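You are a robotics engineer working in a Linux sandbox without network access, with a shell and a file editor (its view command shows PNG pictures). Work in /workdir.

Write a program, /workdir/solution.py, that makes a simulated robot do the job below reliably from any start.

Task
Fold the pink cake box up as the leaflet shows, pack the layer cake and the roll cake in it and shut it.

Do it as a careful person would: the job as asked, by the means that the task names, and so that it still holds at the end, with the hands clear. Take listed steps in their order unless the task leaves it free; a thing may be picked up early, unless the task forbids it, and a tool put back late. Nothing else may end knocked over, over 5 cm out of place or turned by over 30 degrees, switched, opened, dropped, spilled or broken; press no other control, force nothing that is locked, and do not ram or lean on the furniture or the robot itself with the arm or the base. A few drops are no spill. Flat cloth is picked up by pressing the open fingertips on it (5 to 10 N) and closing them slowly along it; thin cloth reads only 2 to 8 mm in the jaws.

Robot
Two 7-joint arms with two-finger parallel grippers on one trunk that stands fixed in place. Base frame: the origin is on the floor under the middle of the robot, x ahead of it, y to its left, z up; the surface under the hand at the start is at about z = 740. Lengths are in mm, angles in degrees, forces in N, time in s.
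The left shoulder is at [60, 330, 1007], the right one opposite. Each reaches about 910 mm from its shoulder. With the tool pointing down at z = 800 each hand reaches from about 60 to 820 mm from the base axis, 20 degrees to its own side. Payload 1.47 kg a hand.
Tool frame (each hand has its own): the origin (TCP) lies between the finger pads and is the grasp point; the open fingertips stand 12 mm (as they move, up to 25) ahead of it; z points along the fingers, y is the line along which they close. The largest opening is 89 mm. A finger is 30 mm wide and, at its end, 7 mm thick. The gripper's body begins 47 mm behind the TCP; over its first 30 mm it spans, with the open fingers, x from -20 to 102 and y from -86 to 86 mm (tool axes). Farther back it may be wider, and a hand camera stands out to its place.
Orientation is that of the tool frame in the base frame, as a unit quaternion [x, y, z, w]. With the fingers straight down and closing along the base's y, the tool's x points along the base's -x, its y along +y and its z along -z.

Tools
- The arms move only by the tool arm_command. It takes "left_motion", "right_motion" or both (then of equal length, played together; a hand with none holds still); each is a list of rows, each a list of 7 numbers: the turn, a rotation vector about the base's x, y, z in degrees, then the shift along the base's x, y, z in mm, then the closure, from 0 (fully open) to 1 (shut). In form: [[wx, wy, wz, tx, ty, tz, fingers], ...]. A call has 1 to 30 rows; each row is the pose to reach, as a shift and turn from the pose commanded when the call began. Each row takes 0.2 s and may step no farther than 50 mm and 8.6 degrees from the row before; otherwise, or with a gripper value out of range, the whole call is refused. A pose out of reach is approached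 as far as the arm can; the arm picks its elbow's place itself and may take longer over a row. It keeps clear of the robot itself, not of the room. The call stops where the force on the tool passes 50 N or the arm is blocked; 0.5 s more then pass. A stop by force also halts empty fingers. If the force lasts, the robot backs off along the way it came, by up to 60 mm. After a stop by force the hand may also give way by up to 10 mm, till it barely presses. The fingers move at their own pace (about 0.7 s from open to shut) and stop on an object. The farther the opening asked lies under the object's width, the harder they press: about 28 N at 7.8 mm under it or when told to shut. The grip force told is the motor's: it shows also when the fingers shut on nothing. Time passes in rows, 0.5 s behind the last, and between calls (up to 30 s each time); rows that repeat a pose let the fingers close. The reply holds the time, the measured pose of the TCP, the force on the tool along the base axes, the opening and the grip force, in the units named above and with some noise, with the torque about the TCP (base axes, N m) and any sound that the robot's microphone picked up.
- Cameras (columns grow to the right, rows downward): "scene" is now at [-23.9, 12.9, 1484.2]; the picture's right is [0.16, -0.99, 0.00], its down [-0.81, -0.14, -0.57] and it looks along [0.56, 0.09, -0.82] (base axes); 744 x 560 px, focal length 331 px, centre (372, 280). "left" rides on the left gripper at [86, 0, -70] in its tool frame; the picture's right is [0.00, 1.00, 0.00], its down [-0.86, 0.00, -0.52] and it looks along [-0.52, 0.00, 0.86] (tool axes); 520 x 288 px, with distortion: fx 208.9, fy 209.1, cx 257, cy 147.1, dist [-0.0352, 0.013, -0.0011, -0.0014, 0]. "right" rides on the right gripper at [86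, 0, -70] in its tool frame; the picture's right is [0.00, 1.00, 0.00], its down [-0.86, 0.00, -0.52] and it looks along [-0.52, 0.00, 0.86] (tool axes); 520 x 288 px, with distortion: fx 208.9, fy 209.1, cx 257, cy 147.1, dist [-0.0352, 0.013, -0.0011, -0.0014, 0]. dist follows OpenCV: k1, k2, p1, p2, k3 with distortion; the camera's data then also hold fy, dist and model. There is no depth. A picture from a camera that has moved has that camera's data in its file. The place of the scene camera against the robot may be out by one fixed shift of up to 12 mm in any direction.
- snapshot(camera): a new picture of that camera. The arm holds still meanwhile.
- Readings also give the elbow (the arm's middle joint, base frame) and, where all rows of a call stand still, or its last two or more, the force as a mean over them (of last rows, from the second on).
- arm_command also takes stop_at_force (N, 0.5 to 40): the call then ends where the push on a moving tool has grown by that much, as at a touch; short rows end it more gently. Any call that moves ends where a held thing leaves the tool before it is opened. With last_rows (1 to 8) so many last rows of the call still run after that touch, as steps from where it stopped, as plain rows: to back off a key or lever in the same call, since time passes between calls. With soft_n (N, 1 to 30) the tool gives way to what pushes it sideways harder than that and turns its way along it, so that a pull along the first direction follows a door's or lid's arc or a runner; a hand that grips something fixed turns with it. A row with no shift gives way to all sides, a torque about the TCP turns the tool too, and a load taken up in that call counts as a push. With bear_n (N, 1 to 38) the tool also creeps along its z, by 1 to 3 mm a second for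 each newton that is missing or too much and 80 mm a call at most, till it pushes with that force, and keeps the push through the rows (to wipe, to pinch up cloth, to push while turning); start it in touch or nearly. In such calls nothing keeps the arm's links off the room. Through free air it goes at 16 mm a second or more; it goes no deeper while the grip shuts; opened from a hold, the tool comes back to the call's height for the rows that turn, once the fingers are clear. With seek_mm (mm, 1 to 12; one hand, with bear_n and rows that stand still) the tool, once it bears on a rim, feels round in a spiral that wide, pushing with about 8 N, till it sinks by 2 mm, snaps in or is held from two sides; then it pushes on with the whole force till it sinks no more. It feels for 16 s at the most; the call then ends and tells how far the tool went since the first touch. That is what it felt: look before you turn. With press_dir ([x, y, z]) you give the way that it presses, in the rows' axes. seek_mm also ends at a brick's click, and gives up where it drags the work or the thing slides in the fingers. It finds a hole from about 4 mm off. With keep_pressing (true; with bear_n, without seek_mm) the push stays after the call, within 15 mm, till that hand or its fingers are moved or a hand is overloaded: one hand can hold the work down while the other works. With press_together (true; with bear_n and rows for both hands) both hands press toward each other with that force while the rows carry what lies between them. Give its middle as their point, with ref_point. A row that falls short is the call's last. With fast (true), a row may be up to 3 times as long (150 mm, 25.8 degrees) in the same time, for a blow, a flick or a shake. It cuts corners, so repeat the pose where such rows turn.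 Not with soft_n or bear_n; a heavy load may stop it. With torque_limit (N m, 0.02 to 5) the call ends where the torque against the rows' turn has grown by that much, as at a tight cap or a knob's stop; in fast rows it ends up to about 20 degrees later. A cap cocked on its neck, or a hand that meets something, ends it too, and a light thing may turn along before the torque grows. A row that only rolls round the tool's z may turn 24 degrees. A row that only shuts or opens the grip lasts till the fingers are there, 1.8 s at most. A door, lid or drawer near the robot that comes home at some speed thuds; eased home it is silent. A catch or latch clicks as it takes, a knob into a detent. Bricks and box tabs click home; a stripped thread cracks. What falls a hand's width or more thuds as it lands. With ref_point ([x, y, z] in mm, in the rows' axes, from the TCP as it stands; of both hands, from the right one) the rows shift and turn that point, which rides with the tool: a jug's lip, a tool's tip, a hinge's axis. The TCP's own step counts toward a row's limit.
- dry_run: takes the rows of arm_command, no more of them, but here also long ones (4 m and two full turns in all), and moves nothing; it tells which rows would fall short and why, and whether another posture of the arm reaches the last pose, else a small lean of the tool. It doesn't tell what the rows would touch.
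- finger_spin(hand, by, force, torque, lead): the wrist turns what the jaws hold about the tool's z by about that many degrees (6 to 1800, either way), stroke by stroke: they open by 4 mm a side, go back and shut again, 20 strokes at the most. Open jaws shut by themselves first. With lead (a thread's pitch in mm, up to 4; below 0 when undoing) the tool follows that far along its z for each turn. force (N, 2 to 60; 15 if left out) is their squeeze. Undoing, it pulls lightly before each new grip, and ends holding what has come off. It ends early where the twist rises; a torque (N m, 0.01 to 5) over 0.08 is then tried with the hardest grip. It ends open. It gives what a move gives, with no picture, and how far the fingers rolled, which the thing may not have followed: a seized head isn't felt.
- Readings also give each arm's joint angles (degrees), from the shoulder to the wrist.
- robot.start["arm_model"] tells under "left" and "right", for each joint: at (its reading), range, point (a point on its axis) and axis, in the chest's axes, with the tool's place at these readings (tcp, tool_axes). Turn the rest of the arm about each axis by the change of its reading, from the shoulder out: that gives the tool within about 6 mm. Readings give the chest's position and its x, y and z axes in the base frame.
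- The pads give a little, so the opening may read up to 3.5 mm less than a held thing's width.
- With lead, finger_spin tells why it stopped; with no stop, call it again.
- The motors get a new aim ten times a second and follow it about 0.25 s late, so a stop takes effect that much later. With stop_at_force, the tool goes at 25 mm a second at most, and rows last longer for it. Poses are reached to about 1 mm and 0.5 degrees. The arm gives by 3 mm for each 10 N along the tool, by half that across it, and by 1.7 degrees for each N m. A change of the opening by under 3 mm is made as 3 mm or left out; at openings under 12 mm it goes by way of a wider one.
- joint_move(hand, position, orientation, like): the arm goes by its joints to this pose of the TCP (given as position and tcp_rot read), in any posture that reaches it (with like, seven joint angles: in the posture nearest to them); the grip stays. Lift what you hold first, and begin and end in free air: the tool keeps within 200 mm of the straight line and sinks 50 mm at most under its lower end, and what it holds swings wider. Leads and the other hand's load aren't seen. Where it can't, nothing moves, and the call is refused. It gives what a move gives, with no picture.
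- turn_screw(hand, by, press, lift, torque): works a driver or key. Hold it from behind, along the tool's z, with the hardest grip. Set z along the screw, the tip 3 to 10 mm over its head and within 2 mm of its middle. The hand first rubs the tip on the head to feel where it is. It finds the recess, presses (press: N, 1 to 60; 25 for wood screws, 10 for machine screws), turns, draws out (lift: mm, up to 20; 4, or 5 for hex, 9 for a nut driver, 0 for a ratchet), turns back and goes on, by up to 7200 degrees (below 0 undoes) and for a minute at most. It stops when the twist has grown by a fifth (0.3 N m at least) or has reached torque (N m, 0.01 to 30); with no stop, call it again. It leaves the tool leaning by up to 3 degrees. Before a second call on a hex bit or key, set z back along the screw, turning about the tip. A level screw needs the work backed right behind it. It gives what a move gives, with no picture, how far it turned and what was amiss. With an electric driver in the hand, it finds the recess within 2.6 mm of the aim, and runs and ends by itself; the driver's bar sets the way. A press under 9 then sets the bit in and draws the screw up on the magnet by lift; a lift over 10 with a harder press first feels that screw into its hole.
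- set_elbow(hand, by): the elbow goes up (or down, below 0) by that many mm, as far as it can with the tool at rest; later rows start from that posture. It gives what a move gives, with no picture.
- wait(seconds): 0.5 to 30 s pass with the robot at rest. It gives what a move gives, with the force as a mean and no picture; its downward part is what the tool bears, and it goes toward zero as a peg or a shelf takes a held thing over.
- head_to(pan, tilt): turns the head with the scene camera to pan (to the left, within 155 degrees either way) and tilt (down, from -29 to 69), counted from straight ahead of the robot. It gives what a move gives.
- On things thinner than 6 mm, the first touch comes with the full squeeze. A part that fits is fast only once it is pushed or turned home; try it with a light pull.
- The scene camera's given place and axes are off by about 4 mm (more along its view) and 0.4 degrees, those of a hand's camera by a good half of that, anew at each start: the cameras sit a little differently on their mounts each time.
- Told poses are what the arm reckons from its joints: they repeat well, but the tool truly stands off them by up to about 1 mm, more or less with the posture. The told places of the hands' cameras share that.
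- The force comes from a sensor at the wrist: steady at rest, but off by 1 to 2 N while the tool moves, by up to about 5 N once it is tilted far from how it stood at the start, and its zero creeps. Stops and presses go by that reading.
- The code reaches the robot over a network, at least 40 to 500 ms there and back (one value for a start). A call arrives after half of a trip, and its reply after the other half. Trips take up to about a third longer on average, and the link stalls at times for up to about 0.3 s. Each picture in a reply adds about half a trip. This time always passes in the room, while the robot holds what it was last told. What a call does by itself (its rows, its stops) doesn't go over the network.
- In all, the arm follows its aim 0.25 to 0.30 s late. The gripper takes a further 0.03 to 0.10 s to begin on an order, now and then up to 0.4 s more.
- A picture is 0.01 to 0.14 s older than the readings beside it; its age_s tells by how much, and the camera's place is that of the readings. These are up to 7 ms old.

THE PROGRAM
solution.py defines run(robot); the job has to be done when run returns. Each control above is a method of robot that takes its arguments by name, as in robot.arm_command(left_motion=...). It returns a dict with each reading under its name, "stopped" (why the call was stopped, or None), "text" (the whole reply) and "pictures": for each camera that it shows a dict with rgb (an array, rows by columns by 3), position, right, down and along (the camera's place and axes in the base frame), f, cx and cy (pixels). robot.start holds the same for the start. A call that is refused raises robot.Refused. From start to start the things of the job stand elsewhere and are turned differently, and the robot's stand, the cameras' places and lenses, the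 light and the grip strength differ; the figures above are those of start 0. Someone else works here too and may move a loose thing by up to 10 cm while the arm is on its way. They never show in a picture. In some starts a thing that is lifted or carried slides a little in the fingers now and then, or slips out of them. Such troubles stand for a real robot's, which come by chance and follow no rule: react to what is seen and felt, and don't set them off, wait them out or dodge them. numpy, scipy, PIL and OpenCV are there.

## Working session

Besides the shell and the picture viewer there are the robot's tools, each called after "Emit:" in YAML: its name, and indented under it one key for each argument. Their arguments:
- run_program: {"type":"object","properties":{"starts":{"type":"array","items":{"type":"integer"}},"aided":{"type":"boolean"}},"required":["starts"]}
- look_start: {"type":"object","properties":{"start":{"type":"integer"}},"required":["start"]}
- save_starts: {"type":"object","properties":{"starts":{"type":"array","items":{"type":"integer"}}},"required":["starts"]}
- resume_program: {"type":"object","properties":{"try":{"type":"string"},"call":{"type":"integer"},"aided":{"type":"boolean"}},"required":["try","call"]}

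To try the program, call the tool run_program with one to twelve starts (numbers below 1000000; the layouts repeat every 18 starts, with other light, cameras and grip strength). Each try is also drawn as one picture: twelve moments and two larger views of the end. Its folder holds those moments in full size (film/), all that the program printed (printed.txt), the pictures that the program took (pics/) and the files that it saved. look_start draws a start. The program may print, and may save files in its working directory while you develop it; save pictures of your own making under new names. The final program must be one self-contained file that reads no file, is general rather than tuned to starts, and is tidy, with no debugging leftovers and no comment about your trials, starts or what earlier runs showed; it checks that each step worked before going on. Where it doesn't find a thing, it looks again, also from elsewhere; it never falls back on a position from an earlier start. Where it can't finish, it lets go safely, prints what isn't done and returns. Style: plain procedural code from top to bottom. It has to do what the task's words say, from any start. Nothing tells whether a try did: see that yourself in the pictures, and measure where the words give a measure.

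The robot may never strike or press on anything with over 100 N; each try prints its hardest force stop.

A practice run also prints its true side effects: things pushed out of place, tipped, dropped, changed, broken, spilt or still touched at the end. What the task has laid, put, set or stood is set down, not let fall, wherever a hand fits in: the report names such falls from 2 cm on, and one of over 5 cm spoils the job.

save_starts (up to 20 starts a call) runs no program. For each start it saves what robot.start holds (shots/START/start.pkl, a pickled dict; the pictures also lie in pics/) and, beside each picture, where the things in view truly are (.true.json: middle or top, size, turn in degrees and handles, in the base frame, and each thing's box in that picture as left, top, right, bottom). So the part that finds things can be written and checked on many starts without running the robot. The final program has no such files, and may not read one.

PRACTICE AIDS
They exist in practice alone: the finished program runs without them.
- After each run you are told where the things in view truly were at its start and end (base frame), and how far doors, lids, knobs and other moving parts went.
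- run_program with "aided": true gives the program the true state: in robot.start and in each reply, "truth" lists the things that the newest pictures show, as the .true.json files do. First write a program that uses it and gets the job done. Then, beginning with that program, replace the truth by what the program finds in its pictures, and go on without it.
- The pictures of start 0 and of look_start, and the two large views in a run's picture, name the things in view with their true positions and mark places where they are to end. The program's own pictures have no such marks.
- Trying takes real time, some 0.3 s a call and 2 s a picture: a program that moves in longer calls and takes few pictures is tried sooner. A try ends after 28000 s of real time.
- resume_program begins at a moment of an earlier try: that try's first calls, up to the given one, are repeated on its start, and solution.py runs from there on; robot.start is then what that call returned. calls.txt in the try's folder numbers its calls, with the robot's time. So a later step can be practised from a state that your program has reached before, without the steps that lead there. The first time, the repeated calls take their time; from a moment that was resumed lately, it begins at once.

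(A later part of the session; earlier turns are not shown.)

```bash
cd /workdir && cat src/e_steps.py
```

```text
# ---------------------------------------------------------------- laying the blank out

def push_board(s, name, direction, distance):
    """Pushes a board along one of its axes with two fingertips."""
    board = state['boards'][name]
    half = np.abs(direction @ turn(board[3])[:, :2]) @ BOARD_SIZE / 2
    yaw = s * ((s * np.degrees(np.arctan2(direction[1], direction[0])) + 135) % 180 - 135)
    start = vec(*board[:2], 5) - direction * (half + 28)
    poses = [start + (0, 0, 110), start, start + direction * (12.5 + distance), start + direction * distance,
             start + direction * distance + (0, 0, 110)]
    goals = [waypoint(tip, down(yaw), 55, (0, 0, 0)) for tip in poses]
    play({s: goals[:1]})
    play({s: goals[1:]}, mm=10)


def uncover(name):
    """Pushes a board that lies on the blank off it, the shortest way, while the other hand holds the blank."""
    board, outline = state['boards'][name], placed(BLANK, state['pose'])
    s = 1 if board[1] > state['pose'][1] else -1
    directions = [turn(board[3] + quarter)[:, 0] for quarter in (0, 90, 180, 270)]
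    distance, direction = next((d, way) for d in range(4, 400, 4) for way in directions
                               if gap(outline, board + np.r_[way * d, 0], BOARD_SIZE) > 8)
    path(-s, [((0, -s * 20, 60), down(), 0)])
    press(-s, 0, -s * 20, down(), 0, 6)
    push_board(s, name, direction, distance)
    state['pushes'].append((s, name, direction, distance))
    shift(-s, vec(0, 0, 80))
    state['boards'][name] = find_cake(name)


def overhang(v):
    """How far the front wall juts over the table's edge, all across a finger at v."""
    return state['edge'] - placed(vec((-121.5, v - 8), (-121.5, v + 8)), state['pose'])[:, 0].max()


def lifting_place():
    """The v at which the front wall juts out best for a finger to get under it."""
    return min((-70, -55, -40, -25, 25, 40, 55, 70), key=lambda v: abs(overhang(v) - 24) + 0.05 * abs(abs(v) - 50))


def drag():
    """Strokes the blank toward the table's edge with light fingertips, of whose way it follows about half."""
    pose, way = state['pose'], np.clip(max(overhang(50), overhang(-50)) - 24, -70, 40)
    move = max((vec(way, aside, 0) for aside in range(-40, 41, 4)),
               key=lambda move: sum(min(room(pose + share * move), 10) for share in (0.2, 0.5, 1.2)) - 0.05 * abs(move[1]))
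    path(-1, [((70, 0, 60), down(), 89)])
    press(-1, 70, 0, down(), 89, 1.5)
    position, R, _ = state[-1]
    play({-1: [(position + 2 * move, R, 89)]}, mm=12)
    shift(-1, vec(0, 0, 50))


# ---------------------------------------------------------------- front and back

def raise_front():
    """Folds the overhanging front wall from below, far past upright because it springs back."""
    v, R = lifting_place(), down(0, 35)
    s = 1 if placed(vec(-270, v), state['pose'])[1] < 0 else -1

    def under(angle, reach, depth=0):
        c, n = cos_sin(angle)
        return vec(-63.6 - reach * c, v, reach * n) + depth * R[:, 2] - 15.5 * R[:, 0], R
    path(-s, [((45, 0.6 * v, 60), lean(0, 10, -s * 10))])
    press(-s, 45, 0.6 * v, lean(0, 10, -s * 10), 0, 9)
    swing(s, waypoint((-150, v, 100), R))
    path(s, [under(0, 65, -30), under(0, 65, 18), under(0, 60, 18)], mm=20)
    path(s, [under(t, 59, 18) for t in range(5, 51, 5)] + [under(t, 43) for t in np.linspace(58, 148, 16)])
    call('wait', seconds=20)
    path(s, [under(110, 46), under(75, 50), ((-100, v, 80), R), ((-110, s * 110, 130), down())])
    shift(-s, vec(0, 0, 100))


def front_pose(s, h, opening=0, u=-63.6):
    return vec(u, s * 35, h), down(-s * 90), opening


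def pinch_front(s):
    path(s, [front_pose(s, 110, 49, -73), front_pose(s, 30, 49, -73)])
    path(s, [front_pose(s, 30, 27, -66), front_pose(s, 31)], hold=3)
    holds(s, 1, 3.5, 'the front wall')


def holds(s, least, most, what):
    if not least < reading(s, 'gripper_width') < most:
        raise RuntimeError('the %s hand does not hold %s' % (HAND[s], what))


def carry(s, pose):
    state['pose'] = pose
    path(s, [front_pose(s, 31.5)], mm=25, deg=5, hold=1, loaded=True)
    holds(s, 1, 3.5, 'the front wall')


def release_front(s):
    path(s, [front_pose(s, 30.5), front_pose(s, 31, 44, -66)], hold=2)
    path(s, [front_pose(s, 110, 44, -68)])


def move_box(pose):
    pinch_front(-1)
    carry(-1, pose)
    release_front(-1)


def behind_lid(s, angle, v=71):
    """Shut fingers reaching in from the side, under the tuck flap as lid and back wall turn up together."""
    c, n = cos_sin(angle)
    gap_under = 20 * abs(c) + 10 * n
    tip = vec(63.6 + 208 * c + gap_under * n, s * v, 208 * n - gap_under * c - np.interp(angle, (60, 100), (11, 0)))
    return tip, down(-s * np.interp(angle, (30, 70), (100, 90)), 50)


def lift_lid(pose):
    """Tips the blank over the table's edge, so that the other hand gets under the lid and can bend it up."""
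    def tipped(angle, opening=0, back=0):
        tip, R, _ = front_pose(-1, 31)
        return rot((0, -1, 0), angle) @ (tip - R[:, 2] * back), rot((0, -1, 0), angle) @ R, opening
    pinch_front(-1)
    carry(-1, pose)
    tip, R = behind_lid(1, 15)
    tip[2] = 17
    swing(1, waypoint(tip + (10, 45, 110), R))
    path(1, [(tip + (10, 65, 40), R), (tip + (10, 45, 0), R)])
    path(-1, [tipped(t) for t in (4, 8, 12, 15, 17)], hold=1, loaded=True)
    holds(-1, 1, 3.5, 'the front wall')
    path(1, [(tip, R), behind_lid(1, 14)], mm=15)
    path(-1, [tipped(16, 36)], hold=2)
    path(-1, [tipped(16, 36, 60), ((10, -10, 85), lean(90, -20)), ((30, -10, 25), lean(90, -20))])
    path(-1, [((30, -10, -3), lean(90, -20))], mm=6)
    path(1, [behind_lid(1, t) for t in (*range(20, 97, 5), 85, 70, 55, 40, 28)]
         + [behind_lid(1, 28, 125), behind_lid(1, 50, 200)])
    shift(-1, vec(0, 0, 110))


def hold_side(s):
    """Presses a flat side wall onto the table with open fingers."""
    R = lean(s * 90, 0, s * 14)
    path(s, [((0, s * 205, 90), R, 89)])
    press(s, 0, s * 188, R, 89, 4.5)


def raise_back():
    hold_side(-1)
    path(1, [behind_lid(1, 50, 200), behind_lid(1, 20, 130), behind_lid(1, 20)])
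    path(1, [behind_lid(1, t) for t in range(25, 151, 5)])
    call('wait', seconds=25)
    path(1, [behind_lid(1, t) for t in (135, 120, 105, 90, 75, 62)] + [behind_lid(1, 62, 200)])
    shift(-1, vec(0, 0, 110))


def against(name, folds, u, v, R, half=(15.5, 10)):
    """Shut fingertips that touch the outside of a panel at this point of it."""
    point, axes = on_panel(name, folds, u, v)
    return point - axes[:, 2] * (1 + np.abs(axes[:, 2] @ R[:, :2]) @ half), R


def fold_ears(s):
    """Folds the ears of both walls right over, so that they spring back to a little inside the side's line."""
    def ear(wall, angle):
        name = '%s %s ear' % (HAND[s], wall)
        if wall == 'back':
            R, leaning, u = lean(s * 20, np.interp(angle, (0, 90), (-15, -30)), s * 52), (78, 86, 80, 70), 87.6
        else:
            R, leaning, u = lean(-s * 60, 0, s * 10), (78, 88, 84, 74), -87.6
        return against(name, {wall: np.interp(angle, (0, 30, 90, 160), leaning), name: angle}, u, s * 133.4, R)
    hold_side(-s)
    for wall, ways_in, ways_out in (('back', ((20, 70, 80), (20, 40, 28), (20, 0, 0)), ((-35, 0, 10), (-60, 20, 55))),
                                    ('front', ((-20, 0, 75), (-20, 0, 0)), ((25, 0, 10), (25, 0, 60)))):
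        tip, R = ear(wall, 0)
        path(s, [(tip + vec(*way) * (1, s, 1), R) for way in ways_in] + [ear(wall, t) for t in range(0, 171, 10)])
        call('wait', seconds=10)
        tip, R = ear(wall, 170)
        path(s, [(tip + vec(*way) * (1, s, 1), R) for way in ways_out])
    path(s, [((-60, s * 170, 110), R)])
    shift(-s, vec(0, 0, 110))


# ---------------------------------------------------------------- the side walls

def beside(s, corner, slant, opening=0):
    """Jaws across side s, slanting outward; corner is the (v, h) of the outer fingertip's pad."""
    c, n = cos_sin(slant)
    R = rot((-s, 0, 0), slant) @ lean(0, -np.interp(slant, (40, 65), (13, 0)))
    return vec(-32, s * (corner[0] - opening / 2 * c), corner[1] + opening / 2 * n), R, opening


def tipped_up(v, h, tilt):
    """Where a point gets to when the box is tipped about its far bottom edge."""
    c, n = cos_sin(tilt)
    return vec(-95.8 + (v + 95.8) * c - h * n, (v + 95.8) * n + h * c)


def under_side(s, v, h, tilt):
    return beside(s, tipped_up(v, h, tilt) + 7 * vec(*cos_sin(70)) * (1, -1), 70)


def rolling(s, angle):
    """One finger stays outside the wall while the other takes the inner wall over its top."""
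    reach = np.interp(angle, (10, 120, 135, 155), (47, 39, 39, 48))
    c, n = cos_sin(angle)
    inner = vec(np.interp(angle, (0, 90, 180), (96.8, 93, 90)) - reach * n, np.interp(angle, (0, 90, 180), (59, 60, 59)) + reach * c)
    outer = vec(97.5, min(46, inner[1]))
    across = inner - outer
    return beside(s, outer, np.degrees(np.arctan2(across[1], -across[0])), np.linalg.norm(across))


def fold_side(s):
    """Raises a side wall, rolls its inner half over the ears and squeezes the tabs into their slots.

    The other hand holds the far side, by its ears or by its finished wall, and tips the box
    so that the fingers get under the flat wall.
    """
    walled = HAND[-s] in state['latched']

    def clamp(h, opening=0, tilt=0, v=93.4):
        v, h = tipped_up(-v, h + (22.2 if walled else 2.2), tilt)
        return vec(4, s * v, h), rot((s, 0, 0), tilt) @ lean(s * 180, -8), opening
    tip, R, opening = clamp(4, 36, v=94)
    way_in = [(tip + (-70, -s * 20, 120), down(s * 90), opening)] + [
        (tip + offset, R, opening) for offset in ((-40, 0, 100), (-8, 0, 60), (0, 0, 4))]
    aside = ((0, s * 230, 165), down(-s * 45, 30))
    path(-s, way_in)
    if not walled:
        path(-s, [(tip - (0, 0, 4), R, opening)], mm=3)
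        path(s, [aside, behind_lid(s, 58, 200)] + [behind_lid(s, t) for t in (58, 65, 75, 85, 89, 92)])
    path(-s, [clamp(1.5, 26), clamp(2.5, 16), clamp(3)], hold=3)
    holds(-s, *((5, 8) if walled else (1, 3.5)), 'the far side')
    if not walled:
        path(s, [behind_lid(s, 80), behind_lid(s, 70), behind_lid(s, 70, 200), aside])

    path(s, [beside(s, (250, 120), 50), under_side(s, 240, -18, 12)])
    path(-s, [clamp(3.5, 0, 12)], mm=10, deg=3, hold=1, loaded=True)
    path(s, [under_side(s, v, h, 12) for v, h in ((203, -14), (200, 0), (192, 24), (176, 42), (155, 48))], mm=15)
    paths = {-s: [], s: []}
    for angle, tilt, reach in ((45, 9, 62), (55, 5, 52), (65, 2, 48), (72, 0, 47), (80, 0, 47), (90, 0, 47)):
        c, n = cos_sin(angle)
        paths[-s].append(waypoint(*clamp(3.5 if tilt else 2.5, 0, tilt)))
        paths[s].append(waypoint(*under_side(s, 95.8 + reach * c + n, 1 + reach * n - c, tilt)))
    play(paths, mm=6, deg=2)
    path(s, [beside(s, corner, 70) for corner in ((100, 73), (93, 74), (83, 74))], mm=6, hold=2)
    path(s, [beside(s, corner, 70) for corner in ((100, 73), (100, 46))], mm=12)
    path(s, [beside(s, (98, 46), 80, opening) for opening in (0, 14, 28, 42, 57, 57)])
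    path(s, [rolling(s, t) for t in range(15, 161, 5)])
    for _ in range(3):
        path(s, [beside(s, (93.5, 12), 0)], hold=5)
        if 5 < reading(s, 'gripper_width') < 8:
            state['latched'].add(HAND[s])
            break
        path(s, [beside(s, (98, 10), 0, 22)], hold=3)
    path(s, [beside(s, (105, 16), 0, 30)], hold=3)
    path(s, [beside(s, (105, 90), 0, 30), beside(s, (200, 130), 0, 30)])
    path(-s, [clamp(8, 40, v=94)], hold=2)
    path(-s, way_in[2::-1])


# ---------------------------------------------------------------- the lid's flaps

def fold_tuck():
    """Creases the tuck flap only a little past square: its spring is what keeps the lid shut."""
    def grip(angle, opening=0, out=0):
        point, axes = on_panel('tuck', {'back': 90, 'tuck': angle}, 272.7, -66)
        z = unit(vec(0, 1, 0) - 0.2 * axes[:, 0])
        x = unit(z * (axes[:, 0] @ z) - axes[:, 0])
        return point - z * out, np.column_stack([x, np.cross(z, x), z]), opening
    pinch_front(1)
    path(-1, [((20, -220, 220), lean(0, 0, -70), 44), grip(0, 44, 130), grip(0, 44, 60), grip(0, 44)])
    path(-1, [grip(0)], hold=3)
    holds(-1, 1, 3.5, 'the tuck flap')
    path(-1, [grip(t) for t in (*range(5, 101, 5), *range(95, 59, -5))])
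    path(-1, [grip(60, 36)], hold=2)
    path(-1, [grip(60, 36, 110), ((40, -220, 190), lean(0, 0, -60))])
    release_front(1)


def fold_wing(s):
    """Folds a wing of the lid right over, so that it springs back to square."""
    name = HAND[s] + ' wing'

    def wing(angle):
        folds = {'back': np.interp(angle, (60, 160), (90, 86.5)), 'lid': np.interp(angle, (0, 20, 90, 160), (0, 8, 0, -6)), name: angle}
        return against(name, folds, 163, s * 119.5, lean(s * 20, np.interp(angle, (0, 90), (0, -30)), s * 52))
    pinch_front(-s)
    tip, R = wing(0)
    path(s, [(tip + (20, s * 80, 40), R), (tip + (20, 0, 0), R)] + [wing(t) for t in range(0, 171, 10)])
    call('wait', seconds=10)
    tip, R = wing(170)
    path(s, [(tip + (-35, 0, 0), R), (tip + (-65, s * 15, 5), R), ((-30, s * 200, 140), R)])
    release_front(-s)


# ---------------------------------------------------------------- the cakes

GRIP_OPENING, GRIP_DEPTH = 34.5, 15


def grasp(s, name, place):
    """Comes down on a cake, looking again on the way, and grips it too gently to dent it."""
    def over(place, above, opening):
        yaw = s * ((s * place[3] + 135) % 180 - 135)
        tip = vec(*place[:2], place[2] - TABLE + CAKE_HEIGHT[name] + above)
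        return waypoint(tip, down(yaw), opening, (0, 0, 0))
    above = 90
    for _ in range(6):
        play({s: [over(place, above, 70)]}, hold=2)
        seen = cake_in(photograph(HAND[s]), name, place, (130, 130), 3)
        if seen is None:
            raise RuntimeError('the hand camera does not show the ' + name)
        seen[2] = np.clip(seen[2], TABLE, TABLE + BOARD_HEIGHT)
        steady, place = np.linalg.norm(seen[:2] - place[:2]) < 6, seen
        if steady and above == 20:
            break
        above = 20 if steady or above == 90 else 90
    else:
        raise RuntimeError('the %s does not stay in place' % name)
    play({s: [over(place, 10, 64), over(place, -GRIP_DEPTH, 64)]}, mm=20, hold=1)
    play({s: [over(place, -GRIP_DEPTH, 44), over(place, -GRIP_DEPTH, GRIP_OPENING)]}, hold=4)


def still_holding(s, name):
    """How far the held cake lies off the fingers' middle, along the tool's x."""
    position, R = measured(s)
    guess = vec(*position[:2], position[2] - tip_ahead(GRIP_OPENING) + GRIP_DEPTH - CAKE_HEIGHT[name],
                np.degrees(np.arctan2(R[1, 0], R[0, 0])))
    seen = cake_in(photograph(HAND[s]), name, guess, (40, 40))
    if seen is None or abs((seen[:3] - position) @ R[:, 1]) > 8 or reading(s, 'gripper_force') < 1.2:
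        raise RuntimeError('the %s is not in the fingers' % name)
    return (seen[:3] - position) @ R[:, 0]


def pack(name, u):
    """Sets a cake down across the box. The lid leaves the hand no room at the back, so it is pushed there."""
    place = find_cake(name)
    s = 1 if place[1] > state['pose'][1] else -1
    grasp(s, name, place)
    shift(s, vec(0, 0, 65), mm=25, hold=1, loaded=True)
    still_holding(s, name)
    R, floor, first = down(-s * 90), 2.5 + CAKE_HEIGHT[name] - GRIP_DEPTH, min(u, -6)
    u_now, v_now = (place[:2] - state['pose'][:2]) @ turn(state['pose'][2])[:2, :2]
    stops = ((u_now, s * max(abs(v_now), 215)), (-50, s * 215), (-50, s * 100), (first - 12, 0))
    path(s, [((*stop, floor + 74), R, GRIP_OPENING) for stop in stops], mm=30, hold=1, loaded=True)
    v = s * still_holding(s, name)
    path(s, [((first + du, v, floor + up), R, GRIP_OPENING) for du, up in ((-6, 66), (-3, 45), (0, 15), (0, 0))], mm=15, hold=2)
    path(s, [((first, v, floor), R, 45)], hold=3)
    path(s, [((first, v, floor + 25), R, 45)], mm=15)
    if u > first:
        path(s, [((first - 36, 0, 55), R)], hold=3)
        path(s, [((first - 36, 0, 25), R), ((first - 28, 0, 25), R), ((u - 32, 0, 22), lean(-s * 90, -12)),
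                 ((u - 40, 0, 25), lean(-s * 90, -12))], mm=10)
    path(s, [((-21, v, 70), R, state[s][2]), ((-50, v, 100), R), ((-50, s * 150, 130), R)])


# ---------------------------------------------------------------- shutting

NOSE = down(0, 55)


def on_lid(angle, reach):
    """Upright fingers on the lid's outside, at this reach from its hinge."""
    point, axes = on_panel('lid', {'back': 90, 'lid': angle}, 121.5 + reach, 0)
    return point - axes[:, 2] + (15.5, 0, 0), down()


def shut_lid():
    """The right hand lowers the lid; the left stops the box from sliding, then steers the tuck flap in."""
    def on_tuck(lid, angle, reach):
        return against('tuck', {'back': 90, 'lid': lid, 'tuck': angle}, 245.7 + reach, 0, NOSE, (15.5, 7))
    swing(1, waypoint((-130, 60, 110), NOSE))
    path(1, [((-100, 0, 35), NOSE), ((-75.5, 0, 30), NOSE)])
    path(-1, [((40, -170, 260), down()), ((120, 0, 260), down()), on_lid(-14, 108)]
         + [on_lid(t, np.interp(t, (20, 60), (108, 70))) for t in (*range(-10, 61, 5), 62)])
    path(1, [((-130, 0, 60), NOSE), ((-135, 0, 135), NOSE)]
         + [on_tuck(62, t, np.interp(t, (60, 110), (42, 36))) for t in range(25, 111, 5)])
    steps = ((65, 32), (68, 26), (71, 20), (74, 14))
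    play({-1: [waypoint(*on_lid(t, 70)) for t, _ in steps],
          1: [waypoint(*on_tuck(t, 108, reach)) for t, reach in steps]}, mm=5)
    path(1, [((-110, 0, 90), NOSE), ((-100, 25, 40), NOSE)])
    path(-1, [on_lid(t, 70) for t in (80, 86, 90)] + [((-6, 0, 57.5), down())], mm=5)
    call('wait', seconds=15)
    path(-1, [((10, 0, 85), down()), ((95, 0, 85), down()), ((95, 0, 35), down()), ((80, 0, 35), down())], mm=25)
    path(1, [((-80, 25, 36), NOSE), ((-73, 25, 36), NOSE)], mm=4, hold=10)
    path(1, [((-100, 25, 40), NOSE), ((-120, 60, 170), NOSE)])
    swing(1, park_pose(1))
    path(-1, [((95, 0, 35), down()), ((95, 0, 130), down())])
```

```bash
cd /workdir && cat src/f_run.py src/dev.py; cat x1.py
```

```text
# ---------------------------------------------------------------- the job

def attempt(what, step, arguments, done, expected=(), tries=3):
    """Does a step, looks at the box and does the step again until done() holds."""
    state['task'] = what
    for _ in range(tries):
        try:
            step(*arguments)
            park(*HAND)
        except (RuntimeError, state['robot'].Refused) as trouble:
            print('Trouble while trying to %s: %s' % (what, trouble))
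            retreat()
        look(expected)
        if done():
            return
    raise RuntimeError('it did not work in %d tries' % tries)


def folded(name, least, most=180):
    return least <= state['folds'].get(name, 0) <= most


def near(pose, mm, degrees):
    return bool(np.all(np.abs(state['pose'] - pose) <= (*np.broadcast_to(mm, 2), degrees)))


def juts_out():
    return 17 < overhang(lifting_place()) < max(32, state['edge'] - 215)


def ears_folded(s):
    """Seen from the robot an ear lies before other card, so the hand's camera checks from the side."""
    names = HAND[s] + ' front ear', HAND[s] + ' back ear'
    state['folds'][names[0]] = 0
    state['folds'][names[0]] = box_in(photograph(HAND[s]), {names[0]: 97}, 16, 0)[1][names[0]]
    return all(folded(name, 70, 125) for name in names)


def lay_out():
    """Finds everything, frees the blank and drags it until its front wall overhangs the table."""
    call('head_to', pan=0, tilt=57)
    stand_aside()
    look(span=280, swing_by=90)
    attempt('measure the blank', survey, (), lambda: 'edge' in state)
    state['boards'] = {name: find_cake(name) for name in CAKE_HEIGHT}
    for name in CAKE_HEIGHT:
        def clear():
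            return gap(placed(BLANK, state['pose']), state['boards'][name], BOARD_SIZE) > -4
        if not clear():
            attempt('push the board off the blank', uncover, (name,), clear)
    if not juts_out():
        attempt('drag the blank to the edge', drag, (), juts_out, tries=10)


def fold_box():
    attempt('raise the front wall', raise_front, (), lambda: folded('front', 60, 110), {'front': 83})
    pose = roomy_pose([state['edge'] + 2], 0, 90, hands=area(232, 344, 0, 248))
    attempt('lift the lid', lift_lid, (pose,), lambda: folded('back', 22), {'back': 34, 'lid': 0})
    pose = roomy_pose(np.maximum(state['edge'] + 72, np.arange(360, 421, 10)), 0, 12, area(-65, 65, -216, 216),
                      np.vstack([area(-124, 120, -312, 312), area(-92, 72, -396, 396), area(232, 300, 50, 200)]))
    attempt('move the box off the edge', move_box, (pose,), lambda: near(pose, 20, 5), {'back': 34})
    attempt('raise the back wall', raise_back, (), lambda: folded('back', 72, 100), {'back': 81, 'lid': 0})
    for s, side in HAND.items():
        ears = {side + ' front ear': 97, side + ' back ear': 97}
        attempt('fold the %s ears' % side, fold_ears, (s,), lambda: ears_folded(s),
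                {**ears, 'back': 75, 'front': 68})
    attempt('straighten the front wall', move_box, (pose,), lambda: near(pose, 20, 5), {'front': 87, 'back': 75})
    for s, side in HAND.items():
        wall = {side + ' outer': 90, side + ' top': 85, side + ' inner': 95, side + ' front ear': 90, side + ' back ear': 90}
        attempt('fold the %s wall' % side, fold_side, (s,),
                lambda: side in state['latched'] and folded(side + ' outer', 80), {**wall, 'back': 89})
    pose = roomy_pose([max(state['edge'] + 90, 450)], 0, 60, area(-65, 80, -140, 140), area(-130, 120, -200, 200))
    attempt('move the box back', move_box, (pose,), lambda: near(pose, 20, 5), {'back': 89})
    attempt('fold the tuck flap', fold_tuck, (), lambda: folded('tuck', 30), {'tuck': 49, 'back': 87, 'lid': 0})
    for s, side in HAND.items():
        attempt('fold the %s wing' % side, fold_wing, (s,), lambda: folded(side + ' wing', 80),
                {side + ' wing': 90, 'back': 84, 'lid': -2})


def packed(name, u):
    x, y, yaw = state['pose']
    seen = cake_in(photograph('scene'), name, vec(x + u, y, TABLE + 2, yaw + 90), (40, 40))
    return seen is not None


def pack_and_shut():
    for s, name, direction, distance in state['pushes'][::-1]:
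        if distance > 25:
            attempt('push the board back', push_board, (s, name, -direction, distance), lambda: True)
    for name, u in (('layer cake', 34), ('roll cake', -21)):
        attempt('pack the ' + name, pack, (name, u), lambda: packed(name, u), tries=5)
    attempt('shut the lid', shut_lid, (), lambda: folded('lid', 84) and folded('tuck', 78),
            {'lid': 90, 'tuck': 90, 'back': 90})


def run(robot):
    state.clear()
    state.update(robot=robot, reading=robot.start, task='find the things', pose=vec(480, 0, 0), folds={},
                 correction=np.zeros(4), pushes=[], latched=set())
    for s in HAND:
        state[s] = (*measured(s), 89)
    try:
        lay_out()
        fold_box()
        pack_and_shut()
        print('The box is folded, packed and shut.')
    except (RuntimeError, robot.Refused) as trouble:
        print('Not done: could not %s (%s); the steps after it are left undone.' % (state['task'], trouble))
        retreat()


# ---- practice overlay
import json, pickle, builtins, time
np.set_printoptions(precision=1, suppress=True, linewidth=200)
LOG = []
NAMES = {'front wall': 'front', 'back wall': 'back', 'lid': 'lid', 'tuck flap': 'tuck'}
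for _s in ('left', 'right'):
    NAMES.update({_s + ' ' + a: _s + ' ' + b for a, b in (('front ear', 'front ear'), ('back ear', 'back ear'), ('lid wing', 'wing'), ('outer wall', 'outer'), ('wall top', 'top'), ('inner wall', 'inner'))})
TRUE = {'folds': {}}
def short(k): return ''.join(w[0] for w in k.split()).upper() if ' ' in k else k
_call = call
def call(control, **a):
    r = _call(control, **a)
    if r.get('stopped') and 'as much as' not in r['stopped']: print('   [stop]', state['task'], r['stopped'][:110])
    if 'short' in r['text']: print('   [short]', state['task'], control, [re.findall(r'[^\n]*short[^\n]*', r['text'])[0][:230]], [np.round(r[h + '_position']).tolist() for h in HAND.values() if h + '_motion' in a])
    return r
class Spy:
    def __init__(self, robot): self.robot = robot
    def __getattr__(self, k): return getattr(self.robot, k)
    def snapshot(self, **a):
        r = self.robot.snapshot(**a)
        t = r.get('truth') or []
        t = t.get('things', t) if isinstance(t, dict) else t
        T = {x['name'].replace('pink cake box ', ''): x for x in t}
        TRUE['folds'] = {NAMES[k]: v['now'] for k, v in T.items() if k in NAMES}
        if 'pink cake box' in T:
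            b = T['pink cake box']; TRUE['pose'] = vec(*b['centre'][:2], (b['yaw'] + 270) % 360 - 180); TRUE['tilt'] = b['tilt']
        for k in CAKE_HEIGHT:
            if k in T: TRUE[k] = vec(*T[k]['centre'][:2], T[k]['foot_top_z'][0], T[k]['yaw'])
        LOG.append(pickle.loads(pickle.dumps(dict(task=state['task'], camera=a['camera'], true=TRUE, time=state['reading']['time_s'], state={k: v for k, v in state.items() if k not in ('robot', 'reading')}))))
        pickle.dump(LOG, open('log.pkl', 'wb'))
        return r
_run = run
def run(robot): _run(Spy(robot))
_look = look
def look(expected=(), **k):
    _look(expected, **k)
    LOG[-1]['expected'] = dict(expected)
    if 'pose' in TRUE:
        print('%4d' % state['reading']['time_s'], state['task'][:18], TRUE['pose'], 'err', state['pose'] - TRUE['pose'], ' '.join('%s=%.0f/%.0f' % (short(n), TRUE['folds'].get(n, np.nan), state['folds'][n]) for n in dict(expected)))
        if USE_TRUTH and 'edge' in state: state['pose'] = TRUE['pose'].copy(); state['folds'].update({**dict(expected), **TRUE['folds']})
    else: print('%4d' % state['reading']['time_s'], state['task'][:18], state['pose'], ' '.join('%s=%.0f' % (short(n), state['folds'][n]) for n in dict(expected)))
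_survey = survey
def survey():
    _survey(); print('     survey', state['pose'] - TRUE.get('pose', 0), 'edge %.1f' % state['edge'], 'corr', state['correction'])
_cake_in = cake_in
def cake_in(view, name, *a):
    p = _cake_in(view, name, *a)
    if name in TRUE:
        e = None if p is None else p - TRUE[name]
        if e is not None: e[3] = (e[3] + 90) % 180 - 90
        print('     ', LOG[-1]['camera'], name[:5], TRUE[name], 'err', e)
    return p
_ears = ears_folded
def ears_folded(s):
    ok = _ears(s); print('      front ear by hand %.0f' % state['folds'][HAND[s] + ' front ear']); return ok

def resume(robot, run_name, time_s, openings=(0, 0)):
    L = pickle.load(open('/workdir/runs/%s/log.pkl' % run_name, 'rb'))
    l = [l for l in L if l['time'] <= time_s + 0.5][-1]
    state.clear(); state.update(l['state']); state.update(robot=Spy(robot), reading=robot.start)
    for s, o in zip(HAND, openings): state[s] = (*measured(s), o)
def trace(pictures=()):
    global call
    inner = call
    def call(control, **a):
        r = inner(control, **a); out = '%5.1f %s' % (r['time_s'], control[:3])
        for s, h in HAND.items():
            p, R = measured(s); B = turn(state['pose'][2]); w = r[h + '_gripper_width']
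            tip = (p + R[:, 2] * tip_ahead(w) - (*state['pose'][:2], TABLE)) @ B
            if h + '_motion' in a or control != 'arm_command':
                e = ''
                if h + '_motion' in a:
                    m = a[h + '_motion'][-1]; e = 'e%s r%.1f' % ((p - state[s][0] - m[3:6]).round(1), np.degrees(np.linalg.norm(rotation_between(Rotation.from_rotvec(np.radians(m[:3])).as_matrix() @ state[s][1], R))))
                out += ' | %s %s w%.1f %s q%s' % (h[0], tip.round(), w, e, np.round(r[h + '_joint angles']).astype(int).tolist())
            out += ' F%s%s' % (h[0], np.round(r[h + '_force']).astype(int).tolist())
        t = r.get('truth') or []; t = t.get('things', t) if isinstance(t, dict) else t
        print(out, ' '.join('%s=%.0f' % (short(NAMES[x['name'][14:]]), x['now']) for x in t if x['name'][14:] in NAMES and NAMES[x['name'][14:]] in pictures))
        return r
def angles(names=None):
    t = state['reading'].get('truth') or []; t = t.get('things', t) if isinstance(t, dict) else t
    d = {NAMES[x['name'][14:]]: x['now'] for x in t if x['name'][14:] in NAMES}
    b = [x for x in t if x['name'] == 'pink cake box']
    return ' '.join('%s=%.0f' % (short(k), d[k]) for k in sorted(d) if names is None or k in names) + (' box%s t%s' % (b[0]['centre'], b[0]['tilt']) if b else '')
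def step(s, pose, names=None, **k):
    path(s, [pose], **k); p, R = measured(s)
    print(np.round(pose[0][1:]), 'o%.0f/%.1f' % (pose[2] if len(pose) > 2 else 0, reading(s, 'gripper_width')), 'e', (p - state[s][0])[1:], 'F', np.round(reading(s, 'force')), angles(names))
def run(robot):
    resume(robot, '049_start9', 305, (rolling(1, 95)[2], 0)); s = 1
    N = ('left top', 'left inner', 'left back ear', 'left front ear', 'left outer', 'front')
    for t in range(100, 161, 5):
        step(s, rolling(s, t), N)
        if t in (110, 130, 150): robot.snapshot(camera='left'); robot.snapshot(camera='scene')
```

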